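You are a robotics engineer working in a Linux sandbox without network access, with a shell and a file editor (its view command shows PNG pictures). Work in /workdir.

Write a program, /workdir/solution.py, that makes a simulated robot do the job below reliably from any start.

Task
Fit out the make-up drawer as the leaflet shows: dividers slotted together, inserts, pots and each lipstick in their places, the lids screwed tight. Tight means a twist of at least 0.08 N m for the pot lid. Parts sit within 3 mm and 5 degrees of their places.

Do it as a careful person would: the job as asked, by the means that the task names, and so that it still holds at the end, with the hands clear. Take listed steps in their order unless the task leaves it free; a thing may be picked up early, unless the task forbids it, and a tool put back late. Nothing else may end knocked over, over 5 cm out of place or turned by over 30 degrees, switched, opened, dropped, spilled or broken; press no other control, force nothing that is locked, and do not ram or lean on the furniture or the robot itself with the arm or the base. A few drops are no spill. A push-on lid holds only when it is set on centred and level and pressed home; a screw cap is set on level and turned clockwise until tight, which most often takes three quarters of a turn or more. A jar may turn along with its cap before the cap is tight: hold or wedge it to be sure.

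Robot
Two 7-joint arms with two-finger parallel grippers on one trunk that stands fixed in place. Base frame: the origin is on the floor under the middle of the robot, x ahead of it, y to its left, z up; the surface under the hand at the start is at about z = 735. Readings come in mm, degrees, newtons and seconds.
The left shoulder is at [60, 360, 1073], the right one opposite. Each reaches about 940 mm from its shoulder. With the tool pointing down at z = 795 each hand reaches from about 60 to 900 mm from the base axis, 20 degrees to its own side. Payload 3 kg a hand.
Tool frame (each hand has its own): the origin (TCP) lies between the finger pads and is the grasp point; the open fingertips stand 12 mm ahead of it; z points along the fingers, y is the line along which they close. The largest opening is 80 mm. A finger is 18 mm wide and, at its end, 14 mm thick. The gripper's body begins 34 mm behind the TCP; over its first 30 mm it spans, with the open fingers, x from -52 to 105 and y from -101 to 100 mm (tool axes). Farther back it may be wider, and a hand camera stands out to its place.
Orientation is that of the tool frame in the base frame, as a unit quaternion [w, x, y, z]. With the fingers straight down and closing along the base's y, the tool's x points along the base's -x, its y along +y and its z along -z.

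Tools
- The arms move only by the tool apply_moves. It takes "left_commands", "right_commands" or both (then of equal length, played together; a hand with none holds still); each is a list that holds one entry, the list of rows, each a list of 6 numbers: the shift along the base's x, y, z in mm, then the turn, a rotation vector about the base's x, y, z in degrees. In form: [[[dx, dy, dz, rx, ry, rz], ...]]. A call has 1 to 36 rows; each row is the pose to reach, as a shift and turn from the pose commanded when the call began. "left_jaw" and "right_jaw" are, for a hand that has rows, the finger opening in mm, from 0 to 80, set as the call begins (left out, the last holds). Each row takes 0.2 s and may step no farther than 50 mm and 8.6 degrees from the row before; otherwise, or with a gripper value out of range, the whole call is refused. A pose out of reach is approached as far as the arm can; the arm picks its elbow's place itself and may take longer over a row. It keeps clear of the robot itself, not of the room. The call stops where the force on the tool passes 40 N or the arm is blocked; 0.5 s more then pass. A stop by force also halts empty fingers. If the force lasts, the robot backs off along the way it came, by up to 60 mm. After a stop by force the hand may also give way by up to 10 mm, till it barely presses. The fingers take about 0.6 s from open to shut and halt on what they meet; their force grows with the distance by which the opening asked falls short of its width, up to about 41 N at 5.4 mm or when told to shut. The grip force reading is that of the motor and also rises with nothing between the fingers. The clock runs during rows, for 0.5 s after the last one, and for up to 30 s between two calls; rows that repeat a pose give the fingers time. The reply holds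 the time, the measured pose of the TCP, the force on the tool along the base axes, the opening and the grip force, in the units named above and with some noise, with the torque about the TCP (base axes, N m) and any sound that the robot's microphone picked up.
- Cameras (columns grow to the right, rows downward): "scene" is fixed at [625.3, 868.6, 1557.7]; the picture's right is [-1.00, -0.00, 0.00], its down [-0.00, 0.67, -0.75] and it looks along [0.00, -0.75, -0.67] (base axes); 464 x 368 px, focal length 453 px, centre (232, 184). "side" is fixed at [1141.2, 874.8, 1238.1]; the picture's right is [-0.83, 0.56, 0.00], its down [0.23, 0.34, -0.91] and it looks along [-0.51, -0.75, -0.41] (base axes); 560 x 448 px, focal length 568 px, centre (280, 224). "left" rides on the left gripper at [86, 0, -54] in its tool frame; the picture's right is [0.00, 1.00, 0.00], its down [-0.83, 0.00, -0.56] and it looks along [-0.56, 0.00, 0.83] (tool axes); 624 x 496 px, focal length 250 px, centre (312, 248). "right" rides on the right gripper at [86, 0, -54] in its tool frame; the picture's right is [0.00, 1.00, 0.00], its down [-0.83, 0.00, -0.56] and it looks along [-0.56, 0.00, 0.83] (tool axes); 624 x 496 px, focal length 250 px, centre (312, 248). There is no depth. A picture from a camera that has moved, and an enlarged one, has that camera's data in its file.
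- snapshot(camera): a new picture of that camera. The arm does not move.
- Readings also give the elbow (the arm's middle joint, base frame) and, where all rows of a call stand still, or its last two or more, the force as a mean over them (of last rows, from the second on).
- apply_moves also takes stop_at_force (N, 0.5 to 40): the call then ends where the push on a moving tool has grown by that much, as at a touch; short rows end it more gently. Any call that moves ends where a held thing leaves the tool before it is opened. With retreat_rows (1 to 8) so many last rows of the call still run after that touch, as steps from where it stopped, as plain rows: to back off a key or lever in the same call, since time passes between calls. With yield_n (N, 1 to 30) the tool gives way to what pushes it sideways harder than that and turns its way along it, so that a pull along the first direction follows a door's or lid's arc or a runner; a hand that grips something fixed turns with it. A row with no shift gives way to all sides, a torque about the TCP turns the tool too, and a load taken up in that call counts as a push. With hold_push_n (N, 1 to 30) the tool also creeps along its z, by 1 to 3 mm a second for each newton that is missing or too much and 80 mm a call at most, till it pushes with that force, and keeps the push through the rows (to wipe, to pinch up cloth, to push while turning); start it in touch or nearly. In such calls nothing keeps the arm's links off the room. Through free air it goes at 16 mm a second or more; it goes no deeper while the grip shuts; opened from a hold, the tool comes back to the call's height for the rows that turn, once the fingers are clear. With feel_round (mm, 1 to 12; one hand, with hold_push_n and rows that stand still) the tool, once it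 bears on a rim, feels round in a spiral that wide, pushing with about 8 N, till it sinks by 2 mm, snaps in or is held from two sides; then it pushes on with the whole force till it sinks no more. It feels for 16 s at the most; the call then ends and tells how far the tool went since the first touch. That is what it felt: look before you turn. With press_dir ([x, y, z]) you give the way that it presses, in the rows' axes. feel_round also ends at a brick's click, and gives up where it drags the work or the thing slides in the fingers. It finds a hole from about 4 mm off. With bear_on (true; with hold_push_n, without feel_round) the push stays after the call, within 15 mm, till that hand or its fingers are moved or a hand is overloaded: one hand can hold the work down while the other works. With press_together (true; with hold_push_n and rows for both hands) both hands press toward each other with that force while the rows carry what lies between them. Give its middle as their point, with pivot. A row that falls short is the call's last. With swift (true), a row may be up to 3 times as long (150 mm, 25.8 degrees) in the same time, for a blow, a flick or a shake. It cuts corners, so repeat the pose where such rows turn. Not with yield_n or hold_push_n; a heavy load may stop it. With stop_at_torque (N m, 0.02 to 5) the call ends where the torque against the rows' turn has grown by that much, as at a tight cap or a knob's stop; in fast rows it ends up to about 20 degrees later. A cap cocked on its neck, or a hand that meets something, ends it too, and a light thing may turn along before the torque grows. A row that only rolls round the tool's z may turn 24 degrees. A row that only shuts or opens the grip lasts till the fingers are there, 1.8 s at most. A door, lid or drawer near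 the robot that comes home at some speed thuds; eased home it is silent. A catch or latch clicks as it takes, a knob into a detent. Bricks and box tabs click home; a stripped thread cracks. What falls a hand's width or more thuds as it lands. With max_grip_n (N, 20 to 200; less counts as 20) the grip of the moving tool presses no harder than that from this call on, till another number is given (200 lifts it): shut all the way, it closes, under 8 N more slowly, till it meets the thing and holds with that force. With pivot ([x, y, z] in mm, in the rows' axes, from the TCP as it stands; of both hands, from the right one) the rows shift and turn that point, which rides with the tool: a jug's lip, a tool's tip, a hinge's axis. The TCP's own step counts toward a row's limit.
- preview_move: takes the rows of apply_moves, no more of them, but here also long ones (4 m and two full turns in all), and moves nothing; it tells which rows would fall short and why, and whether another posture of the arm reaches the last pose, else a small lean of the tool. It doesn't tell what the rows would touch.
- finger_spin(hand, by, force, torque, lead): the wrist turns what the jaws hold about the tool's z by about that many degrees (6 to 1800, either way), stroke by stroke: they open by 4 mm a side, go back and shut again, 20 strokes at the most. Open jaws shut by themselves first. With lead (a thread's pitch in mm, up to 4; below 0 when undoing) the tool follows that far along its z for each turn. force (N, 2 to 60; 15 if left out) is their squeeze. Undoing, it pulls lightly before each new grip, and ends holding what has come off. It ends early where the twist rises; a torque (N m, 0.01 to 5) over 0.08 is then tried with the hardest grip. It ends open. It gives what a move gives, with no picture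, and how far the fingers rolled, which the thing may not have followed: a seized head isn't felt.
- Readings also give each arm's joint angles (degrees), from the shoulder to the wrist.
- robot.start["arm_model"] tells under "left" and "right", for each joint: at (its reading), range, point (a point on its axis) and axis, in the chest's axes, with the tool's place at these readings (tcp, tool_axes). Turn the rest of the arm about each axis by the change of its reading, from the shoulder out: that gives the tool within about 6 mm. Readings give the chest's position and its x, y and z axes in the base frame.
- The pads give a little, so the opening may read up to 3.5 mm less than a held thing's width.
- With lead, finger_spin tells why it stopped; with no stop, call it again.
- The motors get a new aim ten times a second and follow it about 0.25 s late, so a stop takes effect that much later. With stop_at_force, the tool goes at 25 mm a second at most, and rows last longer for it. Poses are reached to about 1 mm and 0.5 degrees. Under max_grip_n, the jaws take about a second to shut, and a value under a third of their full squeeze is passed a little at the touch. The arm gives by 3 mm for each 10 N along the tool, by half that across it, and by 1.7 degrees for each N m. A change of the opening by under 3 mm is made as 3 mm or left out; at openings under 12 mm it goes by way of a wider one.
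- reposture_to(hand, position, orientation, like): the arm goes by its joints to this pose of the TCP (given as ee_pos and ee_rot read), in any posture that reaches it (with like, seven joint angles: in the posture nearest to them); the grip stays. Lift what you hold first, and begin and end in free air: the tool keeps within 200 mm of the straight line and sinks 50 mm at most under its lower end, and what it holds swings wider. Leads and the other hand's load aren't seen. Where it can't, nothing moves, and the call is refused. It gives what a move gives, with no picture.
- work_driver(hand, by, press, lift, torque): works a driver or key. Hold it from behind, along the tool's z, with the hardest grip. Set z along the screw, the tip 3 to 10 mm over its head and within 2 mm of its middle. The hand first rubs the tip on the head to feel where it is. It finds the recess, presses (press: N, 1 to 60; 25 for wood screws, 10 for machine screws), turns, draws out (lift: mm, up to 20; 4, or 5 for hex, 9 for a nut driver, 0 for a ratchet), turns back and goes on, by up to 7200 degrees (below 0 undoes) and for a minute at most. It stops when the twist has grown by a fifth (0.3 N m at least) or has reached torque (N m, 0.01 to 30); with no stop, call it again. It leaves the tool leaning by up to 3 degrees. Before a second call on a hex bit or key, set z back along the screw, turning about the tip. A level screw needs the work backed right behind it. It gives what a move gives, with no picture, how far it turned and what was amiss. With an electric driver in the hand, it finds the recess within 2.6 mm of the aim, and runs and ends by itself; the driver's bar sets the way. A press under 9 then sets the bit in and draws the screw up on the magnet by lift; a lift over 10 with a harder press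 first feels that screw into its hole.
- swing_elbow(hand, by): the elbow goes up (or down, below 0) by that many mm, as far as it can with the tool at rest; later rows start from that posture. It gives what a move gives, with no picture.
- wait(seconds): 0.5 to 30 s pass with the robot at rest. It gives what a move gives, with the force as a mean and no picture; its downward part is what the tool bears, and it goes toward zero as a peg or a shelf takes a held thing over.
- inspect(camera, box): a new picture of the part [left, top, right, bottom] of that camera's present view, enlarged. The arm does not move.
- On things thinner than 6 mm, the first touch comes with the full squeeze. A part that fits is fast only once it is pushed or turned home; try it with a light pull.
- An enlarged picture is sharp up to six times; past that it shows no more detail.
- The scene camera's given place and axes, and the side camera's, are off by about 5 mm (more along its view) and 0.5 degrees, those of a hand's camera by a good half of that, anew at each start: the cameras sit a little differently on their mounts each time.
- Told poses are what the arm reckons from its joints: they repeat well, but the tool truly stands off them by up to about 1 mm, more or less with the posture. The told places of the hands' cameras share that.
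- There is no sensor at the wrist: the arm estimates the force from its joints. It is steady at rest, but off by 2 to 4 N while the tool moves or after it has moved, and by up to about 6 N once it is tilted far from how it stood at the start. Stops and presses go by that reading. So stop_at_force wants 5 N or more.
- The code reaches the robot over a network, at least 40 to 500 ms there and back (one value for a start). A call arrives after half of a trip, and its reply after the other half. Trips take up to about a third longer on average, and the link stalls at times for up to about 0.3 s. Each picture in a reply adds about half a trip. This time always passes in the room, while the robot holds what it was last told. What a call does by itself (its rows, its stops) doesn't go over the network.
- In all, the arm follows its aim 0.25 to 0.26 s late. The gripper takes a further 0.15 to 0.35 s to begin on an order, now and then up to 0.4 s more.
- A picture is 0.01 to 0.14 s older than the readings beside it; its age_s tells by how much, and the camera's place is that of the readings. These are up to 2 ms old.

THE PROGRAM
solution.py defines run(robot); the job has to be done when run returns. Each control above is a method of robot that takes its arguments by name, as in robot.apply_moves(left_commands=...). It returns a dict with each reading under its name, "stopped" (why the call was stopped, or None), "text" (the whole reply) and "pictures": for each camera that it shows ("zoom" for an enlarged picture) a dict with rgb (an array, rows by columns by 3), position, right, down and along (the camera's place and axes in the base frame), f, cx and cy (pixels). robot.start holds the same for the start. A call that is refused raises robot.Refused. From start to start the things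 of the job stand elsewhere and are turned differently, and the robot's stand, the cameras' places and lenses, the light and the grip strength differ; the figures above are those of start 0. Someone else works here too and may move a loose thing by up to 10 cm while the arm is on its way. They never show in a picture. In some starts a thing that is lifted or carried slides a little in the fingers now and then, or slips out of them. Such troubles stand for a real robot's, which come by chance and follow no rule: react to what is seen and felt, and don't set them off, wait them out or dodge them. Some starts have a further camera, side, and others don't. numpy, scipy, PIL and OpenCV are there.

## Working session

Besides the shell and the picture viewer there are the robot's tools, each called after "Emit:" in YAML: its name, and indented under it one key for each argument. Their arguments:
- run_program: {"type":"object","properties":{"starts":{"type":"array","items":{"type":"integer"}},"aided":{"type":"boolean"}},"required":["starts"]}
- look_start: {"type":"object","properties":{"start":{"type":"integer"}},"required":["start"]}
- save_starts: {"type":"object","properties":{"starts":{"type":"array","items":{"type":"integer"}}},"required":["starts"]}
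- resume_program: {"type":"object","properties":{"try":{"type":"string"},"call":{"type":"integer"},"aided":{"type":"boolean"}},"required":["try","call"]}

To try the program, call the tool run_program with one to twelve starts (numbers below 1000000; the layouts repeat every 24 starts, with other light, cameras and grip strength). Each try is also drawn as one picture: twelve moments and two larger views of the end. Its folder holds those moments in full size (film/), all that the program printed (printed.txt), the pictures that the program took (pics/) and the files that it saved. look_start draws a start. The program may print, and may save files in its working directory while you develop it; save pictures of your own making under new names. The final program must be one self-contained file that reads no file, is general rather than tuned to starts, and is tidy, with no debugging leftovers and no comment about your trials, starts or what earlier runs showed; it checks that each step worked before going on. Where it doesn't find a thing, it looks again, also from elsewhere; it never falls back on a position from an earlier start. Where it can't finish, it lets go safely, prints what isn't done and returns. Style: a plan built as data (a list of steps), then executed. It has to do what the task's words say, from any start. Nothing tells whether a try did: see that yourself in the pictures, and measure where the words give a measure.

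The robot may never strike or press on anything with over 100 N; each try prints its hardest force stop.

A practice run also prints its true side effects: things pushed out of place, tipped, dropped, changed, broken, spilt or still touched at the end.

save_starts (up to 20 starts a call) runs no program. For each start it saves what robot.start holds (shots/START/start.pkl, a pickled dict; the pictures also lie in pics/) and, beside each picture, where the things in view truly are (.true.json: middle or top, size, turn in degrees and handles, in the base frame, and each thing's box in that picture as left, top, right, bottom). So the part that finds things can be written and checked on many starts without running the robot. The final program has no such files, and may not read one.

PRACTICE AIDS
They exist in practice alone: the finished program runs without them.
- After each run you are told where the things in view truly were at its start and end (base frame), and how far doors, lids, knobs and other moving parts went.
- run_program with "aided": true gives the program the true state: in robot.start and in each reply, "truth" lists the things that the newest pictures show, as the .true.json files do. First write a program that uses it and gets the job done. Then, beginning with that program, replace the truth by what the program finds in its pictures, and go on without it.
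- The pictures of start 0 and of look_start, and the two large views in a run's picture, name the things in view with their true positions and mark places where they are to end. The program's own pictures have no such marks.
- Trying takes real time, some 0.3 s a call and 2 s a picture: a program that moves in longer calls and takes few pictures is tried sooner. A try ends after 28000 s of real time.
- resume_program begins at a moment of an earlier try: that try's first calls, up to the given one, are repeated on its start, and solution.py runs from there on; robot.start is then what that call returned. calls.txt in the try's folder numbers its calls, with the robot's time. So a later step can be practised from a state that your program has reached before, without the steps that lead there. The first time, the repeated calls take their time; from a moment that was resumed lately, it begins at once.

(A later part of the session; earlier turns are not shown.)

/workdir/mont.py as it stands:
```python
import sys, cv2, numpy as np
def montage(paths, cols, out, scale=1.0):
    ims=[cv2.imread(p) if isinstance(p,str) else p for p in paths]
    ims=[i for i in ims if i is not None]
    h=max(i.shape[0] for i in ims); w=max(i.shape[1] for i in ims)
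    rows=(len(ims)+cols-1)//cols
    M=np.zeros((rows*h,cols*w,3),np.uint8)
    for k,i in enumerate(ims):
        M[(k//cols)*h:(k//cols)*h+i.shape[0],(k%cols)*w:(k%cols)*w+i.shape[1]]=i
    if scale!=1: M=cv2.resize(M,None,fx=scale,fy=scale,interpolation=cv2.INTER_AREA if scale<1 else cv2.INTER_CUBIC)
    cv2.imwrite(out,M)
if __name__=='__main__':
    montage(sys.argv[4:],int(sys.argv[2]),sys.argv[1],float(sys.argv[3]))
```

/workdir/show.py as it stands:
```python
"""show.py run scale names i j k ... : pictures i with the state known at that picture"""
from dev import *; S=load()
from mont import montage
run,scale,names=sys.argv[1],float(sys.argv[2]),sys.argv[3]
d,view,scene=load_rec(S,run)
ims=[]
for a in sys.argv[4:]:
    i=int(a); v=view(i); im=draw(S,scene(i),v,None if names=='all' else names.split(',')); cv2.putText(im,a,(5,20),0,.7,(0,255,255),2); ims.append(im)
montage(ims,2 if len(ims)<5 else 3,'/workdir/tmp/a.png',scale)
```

Emit:
run_program:
  starts: [18,21,24,31,35,36,37,38]

```text
start 18: the program ran to its end; ended at 403 s after 238 calls; force stops 0; side effects: none; picture: runs/055_start18/film.png
truly, at the start (base frame, mm): make-up drawer middle [535.0, 414.0, 769.0], turned -95.0 degrees; long divider middle [516.0, 789.0, 759.0], turned -3.0 degrees; long divider middle [514.0, 754.0, 759.0], turned -3.0 degrees; short divider middle [512.0, 719.0, 759.0], turned -3.0 degrees; short divider middle [510.0, 684.0, 759.0], turned -3.0 degrees; short divider middle [508.0, 649.0, 759.0], turned -3.0 degrees; lipstick stand middle [618.0, 204.0, 755.0], turned -87.0 degrees; ring pad middle [645.0, 109.0, 755.0], turned 146.0 degrees; pin caddy middle [530.0, 207.0, 754.0], turned -91.0 degrees; red lipstick middle [705.0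, 177.0, 760.0], turned 57.0 degrees; orange lipstick middle [376.0, 216.0, 760.0], turned -88.0 degrees; black lipstick middle [345.0, 178.0, 760.0], turned 30.0 degrees; blue lipstick middle [360.0, 52.0, 760.0], turned 129.0 degrees; square pot middle [346.0, 114.0, 753.0], turned -171.0 degrees; square pot middle [427.0, 77.0, 753.0], turned -85.0 degrees; square pot middle [520.0, 116.0, 753.0], turned -68.0 degrees
truly, at the end (base frame, mm): make-up drawer middle [534.0, 414.0, 769.0], turned -95.0 degrees; long divider middle [587.0, 410.0, 755.0], turned -95.0 degrees; long divider middle [524.0, 416.0, 755.0], turned -95.0 degrees; short divider middle [550.0, 349.0, 755.0], turned -5.0 degrees; short divider middle [556.0, 412.0, 755.0], turned -5.0 degrees; short divider middle [562.0, 476.0, 755.0], turned -5.0 degrees; lipstick stand middle [618.0, 204.0, 755.0], turned -87.0 degrees; ring pad middle [645.0, 109.0, 755.0], turned 146.0 degrees; pin caddy middle [530.0, 207.0, 754.0], turned -91.0 degrees; red lipstick middle [705.0, 177.0, 760.0], turned 57.0 degrees; orange lipstick middle [376.0, 216.0, 760.0], turned -88.0 degrees; black lipstick middle [345.0, 178.0, 760.0], turned 30.0 degrees; blue lipstick middle [360.0, 52.0, 760.0], turned 129.0 degrees; square pot middle [346.0, 114.0, 753.0], turned -171.0 degrees; square pot middle [427.0, 77.0, 753.0], turned -85.0 degrees; square pot middle [520.0, 116.0, 753.0], turned -68.0 degrees
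left [] calls 238 pics 73 time 318 cpu 38 MB 334

start 21: the program ran to its end; ended at 505 s after 310 calls; force stops 0; side effects: none; picture: runs/055_start21/film.png
truly, at the start (base frame, mm): make-up drawer middle [670.0, 59.0, 769.0], turned -135.0 degrees; long divider middle [937.0, 313.0, 759.0], turned -48.0 degrees; long divider middle [911.0, 290.0, 759.0], turned -48.0 degrees; short divider middle [885.0, 266.0, 759.0], turned -48.0 degrees; short divider middle [859.0, 243.0, 759.0], turned -48.0 degrees; short divider middle [833.0, 219.0, 759.0], turned -48.0 degrees; lipstick stand middle [587.0, -184.0, 755.0], turned 38.0 degrees; ring pad middle [529.0, -117.0, 755.0], turned -134.0 degrees; pin caddy middle [476.0, -53.0, 754.0], turned -135.0 degrees; red lipstick middle [397.0, 78.0, 760.0], turned 5.0 degrees; orange lipstick middle [413.0, -71.0, 760.0], turned 162.0 degrees; black lipstick middle [428.0, 54.0, 760.0], turned -65.0 degrees; blue lipstick middle [399.0, 19.0, 760.0], turned 141.0 degrees; square pot middle [338.0, -35.0, 753.0], turned -135.0 degrees; square pot middle [390.0, -140.0, 753.0], turned -147.0 degrees; square pot middle [537.0, -267.0, 753.0], turned 27.0 degrees
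truly, at the end (base frame, mm): make-up drawer middle [666.0, 50.0, 769.0], turned -135.0 degrees; long divider middle [659.0, 57.0, 755.0], turned -135.0 degrees; long divider middle [704.0, 12.0, 755.0], turned 45.0 degrees; short divider middle [637.0, -11.0, 755.0], turned -45.0 degrees; short divider middle [682.0, 35.0, 755.0], turned -45.0 degrees; short divider middle [726.0, 80.0, 755.0], turned -45.0 degrees; lipstick stand middle [587.0, -184.0, 755.0], turned 38.0 degrees; ring pad middle [529.0, -117.0, 755.0], turned -134.0 degrees; pin caddy middle [476.0, -53.0, 754.0], turned -135.0 degrees; red lipstick middle [397.0, 78.0, 760.0], turned 5.0 degrees; orange lipstick middle [413.0, -71.0, 760.0], turned 162.0 degrees; black lipstick middle [428.0, 54.0, 760.0], turned -65.0 degrees; blue lipstick middle [399.0, 19.0, 760.0], turned 141.0 degrees; square pot middle [338.0, -35.0, 753.0], turned -135.0 degrees; square pot middle [390.0, -140.0, 753.0], turned -147.0 degrees; square pot middle [537.0, -267.0, 753.0], turned 27.0 degrees
front long divider: the long divider did not meet the rim
front long divider: something slipped out of the left hand
left [] calls 310 pics 96 time 384 cpu 50 MB 375

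start 24: the program ran to its end; ended at 471 s after 245 calls; force stops 0; side effects: none; picture: runs/055_start24/film.png
truly, at the start (base frame, mm): make-up drawer middle [658.0, 58.0, 769.0], turned -132.0 degrees; long divider middle [947.0, 310.0, 759.0], turned -47.0 degrees; long divider middle [922.0, 286.0, 759.0], turned -47.0 degrees; short divider middle [896.0, 263.0, 759.0], turned -47.0 degrees; short divider middle [870.0, 239.0, 759.0], turned -47.0 degrees; short divider middle [844.0, 215.0, 759.0], turned -47.0 degrees; lipstick stand middle [587.0, -165.0, 755.0], turned -116.0 degrees; ring pad middle [653.0, -245.0, 755.0], turned 143.0 degrees; pin caddy middle [482.0, -65.0, 754.0], turned 116.0 degrees; red lipstick middle [410.0, -90.0, 760.0], turned 60.0 degrees; orange lipstick middle [551.0, 196.0, 760.0], turned 70.0 degrees; black lipstick middle [346.0, -8.0, 760.0], turned -85.0 degrees; blue lipstick middle [489.0, 146.0, 760.0], turned -112.0 degrees; square pot middle [302.0, -64.0, 753.0], turned 133.0 degrees; square pot middle [442.0, -151.0, 753.0], turned -148.0 degrees; square pot middle [496.0, -216.0, 753.0], turned 152.0 degrees
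truly, at the end (base frame, mm): make-up drawer middle [658.0, 58.0, 769.0], turned -132.0 degrees; long divider middle [651.0, 66.0, 755.0], turned -132.0 degrees; long divider middle [698.0, 23.0, 755.0], turned -132.0 degrees; short divider middle [631.0, -4.0, 755.0], turned -42.0 degrees; short divider middle [674.0, 44.0, 755.0], turned -42.0 degrees; short divider middle [717.0, 91.0, 755.0], turned -42.0 degrees; lipstick stand middle [587.0, -165.0, 755.0], turned -116.0 degrees; ring pad middle [653.0, -245.0, 755.0], turned 143.0 degrees; pin caddy middle [482.0, -65.0, 754.0], turned 116.0 degrees; red lipstick middle [410.0, -90.0, 760.0], turned 60.0 degrees; orange lipstick middle [551.0, 196.0, 760.0], turned 70.0 degrees; black lipstick middle [346.0, -8.0, 760.0], turned -85.0 degrees; blue lipstick middle [489.0, 146.0, 760.0], turned -112.0 degrees; square pot middle [302.0, -64.0, 753.0], turned 133.0 degrees; square pot middle [442.0, -151.0, 753.0], turned -148.0 degrees; square pot middle [496.0, -216.0, 753.0], turned 152.0 degrees
left [] calls 245 pics 77 time 348 cpu 40 MB 336

start 31: the program ran to its end; ended at 501 s after 233 calls; force stops 0; side effects: none; picture: runs/055_start31/film.png
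truly, at the start (base frame, mm): make-up drawer middle [692.0, 17.0, 769.0], turned -134.0 degrees; long divider middle [858.0, 345.0, 759.0], turned -31.0 degrees; long divider middle [841.0, 315.0, 759.0], turned -31.0 degrees; short divider middle [823.0, 285.0, 759.0], turned -31.0 degrees; short divider middle [805.0, 255.0, 759.0], turned -31.0 degrees; short divider middle [787.0, 225.0, 759.0], turned -31.0 degrees; lipstick stand middle [651.0, -242.0, 755.0], turned -38.0 degrees; ring pad middle [534.0, -104.0, 755.0], turned -133.0 degrees; pin caddy middle [467.0, -49.0, 754.0], turned -135.0 degrees; red lipstick middle [456.0, 42.0, 760.0], turned 161.0 degrees; orange lipstick middle [649.0, 202.0, 760.0], turned -96.0 degrees; black lipstick middle [294.0, -87.0, 760.0], turned -59.0 degrees; blue lipstick middle [410.0, 0.0, 760.0], turned 84.0 degrees; square pot middle [352.0, -44.0, 753.0], turned -103.0 degrees; square pot middle [409.0, -118.0, 753.0], turned 177.0 degrees; square pot middle [664.0, -345.0, 753.0], turned 140.0 degrees
truly, at the end (base frame, mm): make-up drawer middle [692.0, 17.0, 769.0], turned -134.0 degrees; long divider middle [684.0, 24.0, 755.0], turned -134.0 degrees; long divider middle [731.0, -20.0, 755.0], turned 46.0 degrees; short divider middle [752.0, 49.0, 755.0], turned -43.0 degrees; short divider middle [663.0, -44.0, 755.0], turned -44.0 degrees; short divider middle [708.0, 2.0, 755.0], turned -44.0 degrees; lipstick stand middle [651.0, -242.0, 755.0], turned -38.0 degrees; ring pad middle [534.0, -104.0, 755.0], turned -133.0 degrees; pin caddy middle [467.0, -49.0, 754.0], turned -135.0 degrees; red lipstick middle [456.0, 42.0, 760.0], turned 161.0 degrees; orange lipstick middle [649.0, 202.0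, 760.0], turned -96.0 degrees; black lipstick middle [294.0, -87.0, 760.0], turned -59.0 degrees; blue lipstick middle [410.0, 0.0, 760.0], turned 84.0 degrees; square pot middle [352.0, -44.0, 753.0], turned -103.0 degrees; square pot middle [409.0, -118.0, 753.0], turned 177.0 degrees; square pot middle [664.0, -345.0, 753.0], turned 140.0 degrees
left [] calls 233 pics 73 time 333 cpu 36 MB 332

start 35: the program ran to its end; ended at 401 s after 234 calls; force stops 0; side effects: none; picture: runs/055_start35/film.png
truly, at the start (base frame, mm): make-up drawer middle [687.0, 112.0, 769.0], turned -141.0 degrees; long divider middle [911.0, 383.0, 759.0], turned -34.0 degrees; long divider middle [891.0, 354.0, 759.0], turned -34.0 degrees; short divider middle [872.0, 324.0, 759.0], turned -34.0 degrees; short divider middle [853.0, 295.0, 759.0], turned -34.0 degrees; short divider middle [833.0, 266.0, 759.0], turned -34.0 degrees; lipstick stand middle [629.0, -222.0, 755.0], turned -49.0 degrees; ring pad middle [544.0, -61.0, 755.0], turned -146.0 degrees; pin caddy middle [469.0, 26.0, 754.0], turned -139.0 degrees; red lipstick middle [637.0, -126.0, 760.0], turned 115.0 degrees; orange lipstick middle [448.0, 121.0, 760.0], turned 27.0 degrees; black lipstick middle [353.0, -5.0, 760.0], turned -128.0 degrees; blue lipstick middle [383.0, 87.0, 760.0], turned -174.0 degrees; square pot middle [313.0, 44.0, 753.0], turned 148.0 degrees; square pot middle [404.0, -48.0, 753.0], turned -129.0 degrees; square pot middle [471.0, -100.0, 753.0], turned -132.0 degrees
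truly, at the end (base frame, mm): make-up drawer middle [687.0, 111.0, 769.0], turned -141.0 degrees; long divider middle [681.0, 120.0, 755.0], turned -141.0 degrees; long divider middle [721.0, 70.0, 755.0], turned 39.0 degrees; short divider middle [652.0, 54.0, 755.0], turned -51.0 degrees; short divider middle [702.0, 95.0, 755.0], turned -51.0 degrees; short divider middle [751.0, 136.0, 755.0], turned -51.0 degrees; lipstick stand middle [629.0, -222.0, 755.0], turned -49.0 degrees; ring pad middle [544.0, -61.0, 755.0], turned -146.0 degrees; pin caddy middle [469.0, 26.0, 754.0], turned -139.0 degrees; red lipstick middle [637.0, -126.0, 760.0], turned 115.0 degrees; orange lipstick middle [448.0, 121.0, 760.0], turned 27.0 degrees; black lipstick middle [353.0, -5.0, 760.0], turned -128.0 degrees; blue lipstick middle [383.0, 87.0, 760.0], turned -174.0 degrees; square pot middle [313.0, 44.0, 753.0], turned 148.0 degrees; square pot middle [404.0, -48.0, 753.0], turned -129.0 degrees; square pot middle [471.0, -100.0, 753.0], turned -132.0 degrees
left [] calls 234 pics 73 time 310 cpu 39 MB 335

start 36: the program ran to its end; ended at 378 s after 239 calls; force stops 0; side effects: none; picture: runs/055_start36/film.png
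truly, at the start (base frame, mm): make-up drawer middle [543.0, 454.0, 769.0], turned 80.0 degrees; long divider middle [567.0, 836.0, 759.0], turned 11.0 degrees; long divider middle [574.0, 801.0, 759.0], turned 11.0 degrees; short divider middle [580.0, 767.0, 759.0], turned 11.0 degrees; short divider middle [587.0, 733.0, 759.0], turned 11.0 degrees; short divider middle [594.0, 698.0, 759.0], turned 11.0 degrees; lipstick stand middle [665.0, 230.0, 755.0], turned 143.0 degrees; ring pad middle [552.0, 246.0, 755.0], turned -90.0 degrees; pin caddy middle [463.0, 238.0, 754.0], turned -85.0 degrees; red lipstick middle [337.0, 285.0, 760.0], turned -148.0 degrees; orange lipstick middle [371.0, 103.0, 760.0], turned -83.0 degrees; black lipstick middle [412.0, 120.0, 760.0], turned -177.0 degrees; blue lipstick middle [308.0, 396.0, 760.0], turned -113.0 degrees; square pot middle [373.0, 184.0, 753.0], turned -80.0 degrees; square pot middle [468.0, 154.0, 753.0], turned -99.0 degrees; square pot middle [544.0, 172.0, 753.0], turned -92.0 degrees
truly, at the end (base frame, mm): make-up drawer middle [543.0, 454.0, 769.0], turned 80.0 degrees; long divider middle [491.0, 463.0, 755.0], turned -100.0 degrees; long divider middle [554.0, 452.0, 755.0], turned -100.0 degrees; short divider middle [534.0, 521.0, 755.0], turned -10.0 degrees; short divider middle [523.0, 458.0, 755.0], turned -10.0 degrees; short divider middle [511.0, 395.0, 755.0], turned -10.0 degrees; lipstick stand middle [665.0, 230.0, 755.0], turned 143.0 degrees; ring pad middle [552.0, 246.0, 755.0], turned -90.0 degrees; pin caddy middle [463.0, 238.0, 754.0], turned -85.0 degrees; red lipstick middle [337.0, 285.0, 760.0], turned -148.0 degrees; orange lipstick middle [371.0, 103.0, 760.0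], turned -83.0 degrees; black lipstick middle [412.0, 120.0, 760.0], turned -177.0 degrees; blue lipstick middle [308.0, 396.0, 760.0], turned -113.0 degrees; square pot middle [373.0, 184.0, 753.0], turned -80.0 degrees; square pot middle [468.0, 154.0, 753.0], turned -99.0 degrees; square pot middle [544.0, 172.0, 753.0], turned -92.0 degrees
left [] calls 239 pics 73 time 307 cpu 38 MB 335

start 37: the program ran to its end; ended at 489 s after 251 calls; force stops 0; side effects: none; picture: runs/055_start37/film.png
truly, at the start (base frame, mm): make-up drawer middle [713.0, 164.0, 769.0], turned -135.0 degrees; long divider middle [925.0, 429.0, 759.0], turned -40.0 degrees; long divider middle [902.0, 403.0, 759.0], turned -40.0 degrees; short divider middle [880.0, 376.0, 759.0], turned -40.0 degrees; short divider middle [857.0, 349.0, 759.0], turned -40.0 degrees; short divider middle [835.0, 322.0, 759.0], turned -40.0 degrees; lipstick stand middle [539.0, -104.0, 755.0], turned 47.0 degrees; ring pad middle [561.0, -3.0, 755.0], turned -139.0 degrees; pin caddy middle [470.0, 104.0, 754.0], turned 160.0 degrees; red lipstick middle [500.0, 23.0, 760.0], turned -40.0 degrees; orange lipstick middle [475.0, -136.0, 760.0], turned 155.0 degrees; black lipstick middle [326.0, 18.0, 760.0], turned 78.0 degrees; blue lipstick middle [416.0, 176.0, 760.0], turned 95.0 degrees; square pot middle [383.0, 72.0, 753.0], turned -142.0 degrees; square pot middle [459.0, -34.0, 753.0], turned -139.0 degrees; square pot middle [578.0, -219.0, 753.0], turned -136.0 degrees
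truly, at the end (base frame, mm): make-up drawer middle [842.0, 238.0, 769.0], turned -113.0 degrees; long divider middle [943.0, 513.0, 759.0], turned -23.0 degrees; long divider middle [904.0, 401.0, 759.0], turned -23.0 degrees; short divider middle [916.0, 449.0, 759.0], turned -23.0 degrees; short divider middle [903.0, 418.0, 759.0], turned -23.0 degrees; short divider middle [886.0, 386.0, 759.0], turned -23.0 degrees; lipstick stand middle [539.0, -104.0, 755.0], turned 47.0 degrees; ring pad middle [561.0, -3.0, 755.0], turned -139.0 degrees; pin caddy middle [470.0, 104.0, 754.0], turned 160.0 degrees; red lipstick middle [500.0, 23.0, 760.0], turned -40.0 degrees; orange lipstick middle [475.0, -136.0, 760.0], turned 155.0 degrees; black lipstick middle [326.0, 18.0, 760.0], turned 78.0 degrees; blue lipstick middle [416.0, 176.0, 760.0], turned 95.0 degrees; square pot middle [383.0, 72.0, 753.0], turned -142.0 degrees; square pot middle [459.0, -34.0, 753.0], turned -139.0 degrees; square pot middle [578.0, -219.0, 753.0], turned -136.0 degrees
back long divider: the long divider did not meet the rim
back long divider: the drawer has moved
back long divider: the long divider is out of reach
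back long divider: the long divider is out of reach
back long divider: the long divider is out of reach
back long divider: the long divider is out of reach
back long divider: the long divider is out of reach
back long divider: the long divider is out of reach
front long divider: the long divider did not meet the rim
front long divider: the fingers did not get hold of the long divider
front long divider: the left arm fell short
front long divider: not where it was: long divider
front long divider: the long divider is out of reach
front long divider: the long divider is out of reach
front long divider: the long divider is out of reach
front long divider: the long divider is out of reach
left [1, 2, 3, 4, 5] calls 251 pics 72 time 428 cpu 146 MB 461

start 38: the program ran to its end; ended at 446 s after 278 calls; force stops 0; side effects: none; picture: runs/055_start38/film.png
truly, at the start (base frame, mm): make-up drawer middle [564.0, 485.0, 769.0], turned -90.0 degrees; long divider middle [508.0, 848.0, 759.0], turned 2.0 degrees; long divider middle [509.0, 813.0, 759.0], turned 2.0 degrees; short divider middle [510.0, 778.0, 759.0], turned 2.0 degrees; short divider middle [511.0, 743.0, 759.0], turned 2.0 degrees; short divider middle [512.0, 708.0, 759.0], turned 2.0 degrees; lipstick stand middle [610.0, 261.0, 755.0], turned -108.0 degrees; ring pad middle [718.0, 191.0, 755.0], turned -76.0 degrees; pin caddy middle [484.0, 267.0, 754.0], turned -141.0 degrees; red lipstick middle [354.0, 467.0, 760.0], turned 36.0 degrees; orange lipstick middle [382.0, 121.0, 760.0], turned -177.0 degrees; black lipstick middle [607.0, 196.0, 760.0], turned -62.0 degrees; blue lipstick middle [410.0, 294.0, 760.0], turned 107.0 degrees; square pot middle [359.0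, 180.0, 753.0], turned -74.0 degrees; square pot middle [450.0, 152.0, 753.0], turned -72.0 degrees; square pot middle [543.0, 143.0, 753.0], turned -87.0 degrees
truly, at the end (base frame, mm): make-up drawer middle [565.0, 485.0, 769.0], turned -90.0 degrees; long divider middle [618.0, 485.0, 755.0], turned -90.0 degrees; long divider middle [554.0, 485.0, 755.0], turned -90.0 degrees; short divider middle [586.0, 421.0, 755.0], turned 0.0 degrees; short divider middle [586.0, 485.0, 755.0], turned 0.0 degrees; short divider middle [586.0, 549.0, 755.0], turned 0.0 degrees; lipstick stand middle [610.0, 261.0, 755.0], turned -108.0 degrees; ring pad middle [718.0, 191.0, 755.0], turned -76.0 degrees; pin caddy middle [484.0, 267.0, 754.0], turned -141.0 degrees; red lipstick middle [354.0, 467.0, 760.0], turned 36.0 degrees; orange lipstick middle [382.0, 121.0, 760.0], turned -177.0 degrees; black lipstick middle [607.0, 196.0, 760.0], turned -62.0 degrees; blue lipstick middle [410.0, 294.0, 760.0], turned 107.0 degrees; square pot middle [359.0, 180.0, 753.0], turned -74.0 degrees; square pot middle [450.0, 152.0, 753.0], turned -72.0 degrees; square pot middle [543.0, 143.0, 753.0], turned -87.0 degrees
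back long divider: the long divider did not go in
left [] calls 278 pics 85 time 344 cpu 39 MB 340
```

```bash
cd /workdir && awk -F'[][/]' '$2>=75 && $2<=150' runs/055_start37/log.txt | sed 's/  */ /g' | cut -c1-200; echo; echo 21; awk '/STEP 2/{f=1} f' runs/055_start21/log.txt | sed 's/  */ /g' | cut -c1-200 | head -36; echo 38;  awk '/STEP 1/{f=1} f' runs/055_start38/log.txt | sed 's/  */ /g' | cut -c1-200 | head -30
```

```text
[83/23] host drawer [-0.75 0.46 0.14 0. 0.07 -0.06] 0.9 874
[83/23] == mark s1
[83/23] #### STEP 1 back long divider fit_in cpu 31 MB 340 142
[84/23] way long divider left cost 6.5 at [-45.92 0. 25.11] pitch 14 stretch [698, 615] 13. 13 0.
[86/24] host rack [ 0.1 -0.04 -0.09 -0.03 0.01 -0.03] 0.88 1351
[86/24] relook long divider [-0.04 0.06 -0. -0. -0. 0.02] 0.93 292
[87/25] watch []
[89/26] host rack [-0.07 -0.18 0.21 -0.04 -0.04 -0.03] 0.91 1028
[89/26] relook long divider [-0. 0.01 0. -0. -0. 0. ] 0.97 290
[90/26] grip long divider [0.42 0.48 0.49 0.21 0.15 0.13]
[96/28] load [-0. -0.01 0.12 -0.03 0.16 0.11] 0.57 0.43 421 3.1
[96/28] host drawer [ 0.31 0.09 -0.16 -0.13 -0.01 0.09] 0.94 1299
[98/28] TROUBLE back long divider the long divider did not meet the rim
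[104/30] load SLID [-0. -0.1 -0.77 -0.1 0.34 0.19] 0.47 0.34 [ 0.98 -0.12 -3.3 -0.17 6.2 0.07] 0.91 0.59 322 3.1
[104/30] host rack [ 3.92 -3.71 0.08 0.2 0.35 0.09] 0.21 1756
[107/32] host sought [-17.74 79.79 -0.15 0.04 0.03 17.13] 0.8 976
[109/32] short left [-0.16 -0.58 -0.37] [0.5 2.4 7.5]
[110/32] short left [ 0.31 -0.11 0.15] [2.1 1. 7.4]
[111/32] short left [-0.02 -0.35 0.13] [ 2. -0.6 4.5]
[111/32] UNWIND left
[112/32] short left [-0.19 1.17 0.04] [ -5.4 -2.1 -20.3]
[113/32] short left [-0.19 0.05 -0.28] [-2. -0.8 -3.8]
[118/32] short left [ 0.12 -0.29 0.14] [0.5 1. 4.7]
[119/32] short left [-0.32 -0.26 -0.16] [1. 0.3 4.3]
[120/32] short left [-0. -0.38 -0.12] [1.4 0.5 3.7]
[121/32] LET GO long divider [901.85 404.47 31.25]
[122/32] #### STEP 1 back long divider fit_in cpu 63 MB 340 243
[125/33] host drawer [-1.19 -2.9 0.16 -0.01 0.04 0.08] 0.09 878
[128/35] host sought [-139.61 41.59 0.26 0.13 -0.02 22.14] 0.62 748
[128/35] TROUBLE back long divider the drawer has moved
[128/35] #### STEP 1 back long divider fit_in cpu 83 MB 340 270
[131/36] host drawer [-0.37 -0.04 -0.04 0.19 0. -0. ] 0.58 843
[140/39] watch [('lid', 0.85, 217)]
[140/39] sought long divider 0.84 650 tilt 0 lean 0 [ 5.19 -2.7 52. ] in drawer [-188.37 -20.75 52.11] in rack [ 11.04 -46.15 52. ]
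[140/39] TROUBLE back long divider the long divider is out of reach
[140/39] #### STEP 1 back long divider fit_in cpu 92 MB 398 291
[143/40] host drawer [-0.15 -0.27 -0.21 0.16 -0.07 -0.04] 0.56 848
[143/40] TROUBLE back long divider the long divider is out of reach
[143/40] #### STEP 1 back long divider fit_in cpu 92 MB 398 295
[146/41] host drawer [ 0.11 0.22 -0.3 0.17 -0.06 -0.05] 0.61 849
[146/41] TROUBLE back long divider the long divider is out of reach
[146/41] #### STEP 1 back long divider fit_in cpu 92 MB 398 296
[149/42] host drawer [-0.07 -0.18 -0.12 0.14 -0.06 0.04] 0.59 849
[149/42] TROUBLE back long divider the long divider is out of reach
[149/42] #### STEP 1 back long divider fit_in cpu 92 MB 398 298

21
[116/33] #### STEP 2 front long divider fit_in cpu 31 MB 332 181
[116/33] shift rack [ 0. -40. 0. 0. 0. 24.]
[117/33] way short divider left cost 3.02 at [-12.92 0. 25.11] pitch 14 stretch [660] 13. None None
[119/34] host rack [0.14 0. 0.32 0.1 0.02 0.03] 0.89 1023
[119/34] relook short divider [-0.21 -0.08 0. -0. -0. 0. ] 0.99 166
[120/35] watch []
[122/36] host rack [0.05 0.21 0.22 0.14 0.08 0.02] 0.9 841
[122/36] relook short divider [-0.01 -0.04 0. -0. -0. -0.01] 1. 163
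[124/36] grip short divider [ 1.08 0.03 -0.49 -0.26 0.37 -0.13]
[129/37] host rack [ 0.44 -0.29 0.53 0.04 0.15 -0. ] 0.87 1103
[130/37] way long divider left cost 5.63 at [-45. 0. 23.3] pitch 0 stretch [704, 607] 13. 13 6.
[132/38] host rack [ 0.11 -0.16 0.33 -0.12 0.21 -0.17] 0.84 1102
[132/38] relook long divider [-0.05 0.1 0. 0. -0. -0.04] 0.92 300
[133/39] watch []
[135/40] host rack [-0.05 0.21 0.22 -0.04 0.16 0.01] 0.84 826
[135/40] relook long divider [-0.11 0.08 -0. -0. -0. -0.03] 0.92 258
[136/40] grip long divider [0.32 0.11 0.1 0.12 0.04 0.09]
[142/42] load [-0. -0.3 -0.31 -0.04 -0.04 0.05] 0.71 0.51 296 3.3
[142/42] host drawer [ 3.9 4.78 0.55 -0.42 0. 0.39] 0.67 1819
[144/42] TROUBLE front long divider the long divider did not meet the rim
[150/44] load SLID [-0. -0.17 -0.65 0.01 0.01 -0.13] 0.79 0.42 [-0.16 -0.22 0.18 -0.03 4.62 -0.01] 0.99 0.53 308 3.3
[150/44] host rack [-0. -0.34 0.32 -0.18 0.23 0.01] 0.87 1448
[154/46] load [-0. 0.02 -0.02 -0.03 -0.02 0. ] 0.97 0.52 316 3.3
[154/46] host rack [ 0.12 -0.09 0.39 -0.02 0.2 -0.22] 0.88 911
[154/46] miss [-0.28 0.06 -0.05 -0.02 -0.01 0.17] [-0.51 0.43 -0.03] 5
[157/48] load [ 0. 0. 0.03 -0.03 0.04 0.01] 0.97 0.53 316 3.3
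[157/48] host rack [ 0.12 0.05 0.2 0.01 0.22 -0.06] 0.87 915
[157/48] miss [-0.49 0.74 0.23 -0.09 0. 0.11] [-0. 0. 0.] 1
[158/48] down -0.02 [ 0. -0.12 -0.02 -0.05 0.07 0.2 ] [-1.9 -2.2 4.6]
[161/48] #### STEP 2 front long divider fit_in cpu 37 MB 332 231
[164/49] host drawer [ 4.26 -0.46 0.21 0.02 0.05 0.09] 0.76 1133
[165/49] way long divider left cost 5.07 at [-45. 0. 23.3] pitch 0 stretch [692, 606] 13. 13 6.
[167/50] host rack [ 0.38 -0.05 0.27 -0.05 0.18 0.16] 0.79 1030
[167/50] relook long divider [ 0.27 -0.02 0. 0. -0. 0.02] 0.83 285
[168/51] watch []
[170/52] host rack [-0.1 0.03 0.45 -0.12 0.17 -0.02] 0.87 849
38
[86/23] #### STEP 1 back long divider fit_in cpu 31 MB 340 140
[87/23] way long divider left cost 2.21 at [-45. 0. 23.3] pitch 0 stretch [555, 506] 13. 13 0.
[89/24] host rack [ 0.07 -0.23 0. 0.02 0. -0.02] 0.86 1252
[89/24] relook long divider [-0.06 0.05 0. -0. -0. -0.01] 0.87 285
[90/25] watch []
[92/26] host rack [-0.28 -0.17 0.1 0.05 0.05 -0.03] 0.88 960
[92/26] relook long divider [ 0.05 0.08 -0. -0. 0. 0.03] 0.94 249
[93/26] grip long divider [ 0.25 0.28 -0.11 -0.3 0.29 0.15]
[99/28] load [-0. 0.07 0.06 -0.29 -0. -0.09] 0.93 0.63 360 3.4
[99/28] host drawer [-0.12 -0.19 -0.28 0.09 0.18 -0. ] 0.94 1259
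[101/28] rim 0.34 [-1.9 -1.9 -2.9]
[104/30] load [-0. 0.01 0.4 -0.17 -0.04 -0.03] 0.94 0.61 357 3.4
[104/30] host drawer [ 0.24 -0.12 -0.12 0.13 0.16 0. ] 0.96 932
[104/30] groove [ 0. -0.02 0. -0. 0. 0. ] 1. 152
[104/30] miss [-0.37 8.54 3.39 -0.23 0.08 0.2 ] [-0.35 0.3 -0.15] 2
[105/30] miss [ 0.49 -0.76 -0.01 -0.12 0.06 0.2 ] [-0.58 -0.35 0.02] 3
[106/30] miss [ 0.32 -1.11 -0.05 0.2 -0.27 -0.53] [-0.58 -0.16 -0.2 ] 4
[107/30] miss [ 0.36 -0.14 -0.27 0.12 0.14 0.37] [-0.38 -0.33 -0.13] 5
[108/30] miss [ 0.16 -0.54 0.43 0.12 0.14 -0.28] [-0.31 -0.18 0.45] 6
[109/30] miss [ 0.36 0.11 -0.08 -0.12 -0.11 0.04] [ 0.11 -0.26 -0.14] 6
[110/30] down 15.47 [ 0.59 0.17 15.48 -0.12 -0.43 0.2 ] [-1.7 0.8 1.3]
[110/30] RETRY
[111/30] TROUBLE back long divider the long divider did not go in
[116/32] load SLID [ 0. 0.12 -0.37 -0.06 -0.21 -0.05] 0.72 0.52 [-0.77 0.11 -0.13 -0.06 -9.11 0.01] 0.94 0.62 286 3.4
[116/32] host rack [ 0.08 0.31 0.06 -0.06 0.07 -0.08] 0.87 1801
[120/34] load [ 0. -0.07 0.17 -0.06 -0.11 -0.04] 0.93 0.57 286 3.4
[120/34] host rack [ 0.17 -0.22 0.04 0. -0.06 -0.01] 0.9 903
[120/34] miss [ 0.7 0.1 0.5 -0.17 -0.17 -0. ] [ 0.46 0.01 -0.02] 6
[121/34] down 0.2 [ 0.15 0.02 0.2 -0.11 -0.15 -0.05] [-1.1 -0.9 0.9]
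[124/34] #### STEP 1 back long divider fit_in cpu 32 MB 340 189
```

View /workdir/runs/055_start37/film.png

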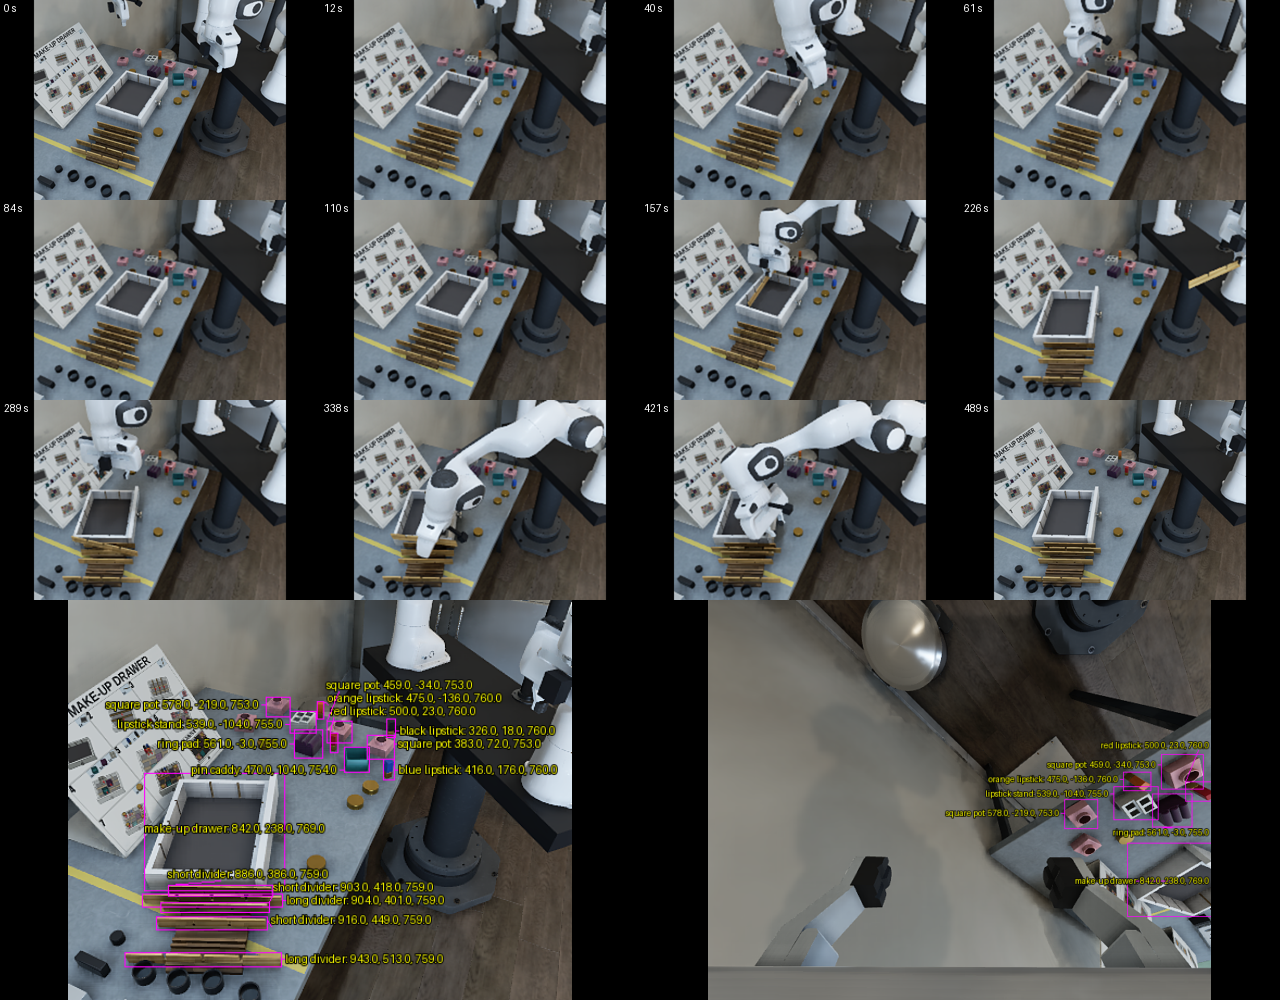

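```bash
cd /workdir && python3 show.py 055_start37 1.0 "long divider" 26 27 28 29; cp tmp/a.png tmp/b.png; python3 show.py 055_start21 1.0 "long divider,drawer" 40 41 42 43; awk '/STEP 1/{f=1} f' runs/055_start21/log.txt | sed 's/  */ /g' | cut -c1-200 | head -30
```

```text
[84/23] #### STEP 1 back long divider fit_in cpu 30 MB 332 141
[85/23] way long divider left cost 8.34 at [-46.36 0. 25.71] pitch 21 stretch [696, 627] 13. 13 0.
[87/24] host rack [ 0.02 -0.21 0.26 -0.03 0.04 -0.02] 0.89 1275
[87/24] relook long divider [-0.05 0.04 -0. -0. 0. 0.02] 0.92 245
[88/25] watch []
[90/26] host rack [ 0.13 0.22 0.35 0.03 0.03 -0.01] 0.92 996
[90/26] relook long divider [-0.01 0.01 0. -0. -0. 0. ] 0.99 274
[92/26] grip long divider [ 0.97 0.14 -0.05 -0.05 0.18 -0.1 ]
[98/28] load [ 0. -0.54 0.07 -0.02 0.19 -0.29] 0.75 0.44 257 3.3
[98/28] host drawer [ 0.37 -0.35 -0.02 -0.02 -0.03 -0.05] 0.91 1235
[100/28] rim 0.98 [-0.6 -2.7 -1.9]
[103/30] load [-0. 0.25 -0.07 0.01 -0.22 0.37] 0.9 0.53 260 3.3
[103/30] host drawer [ 0.12 0.09 -0.04 0.01 -0.08 -0.01] 0.87 1158
[103/30] groove [ 0. -0.03 0. 0. 0. 0.01] 1. 129
[103/30] miss [ 0.23 -7.23 3.03 0.08 -0.11 0.65] [-0.1 0.05 -0.3 ] 2
[104/30] miss [-0.32 -0.02 0.24 -0.01 -0.06 -0.07] [-0.19 -0.15 0.13] 3
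[105/30] down 0.26 [-0.06 -0.47 0.26 0. -0.33 -0.03] [ 0.4 -0.2 5.7]
[107/30] short left [-0. 0. -0.] [-1.05 0.4 -3.4 ]
[111/31] host drawer [ 0.23 0.2 -0.34 -0.25 -0.04 -0.04] 0.84 794
[113/31] pressed -0.16
[116/33] host drawer [ 0.03 -0.12 -0.46 -0.25 -0.03 0.01] 0.88 1414
[116/33] check long divider [-0.89 -0.28 0.65 0.02 0.04 -0.04] 0.91 316
[116/33] == mark s2
[116/33] #### STEP 2 front long divider fit_in cpu 31 MB 332 181
[116/33] shift rack [ 0. -40. 0. 0. 0. 24.]
[117/33] way short divider left cost 3.02 at [-12.92 0. 25.11] pitch 14 stretch [660] 13. None None
[119/34] host rack [0.14 0. 0.32 0.1 0.02 0.03] 0.89 1023
[119/34] relook short divider [-0.21 -0.08 0. -0. -0. 0. ] 0.99 166
[120/35] watch []
[122/36] host rack [0.05 0.21 0.22 0.14 0.08 0.02] 0.9 841
```

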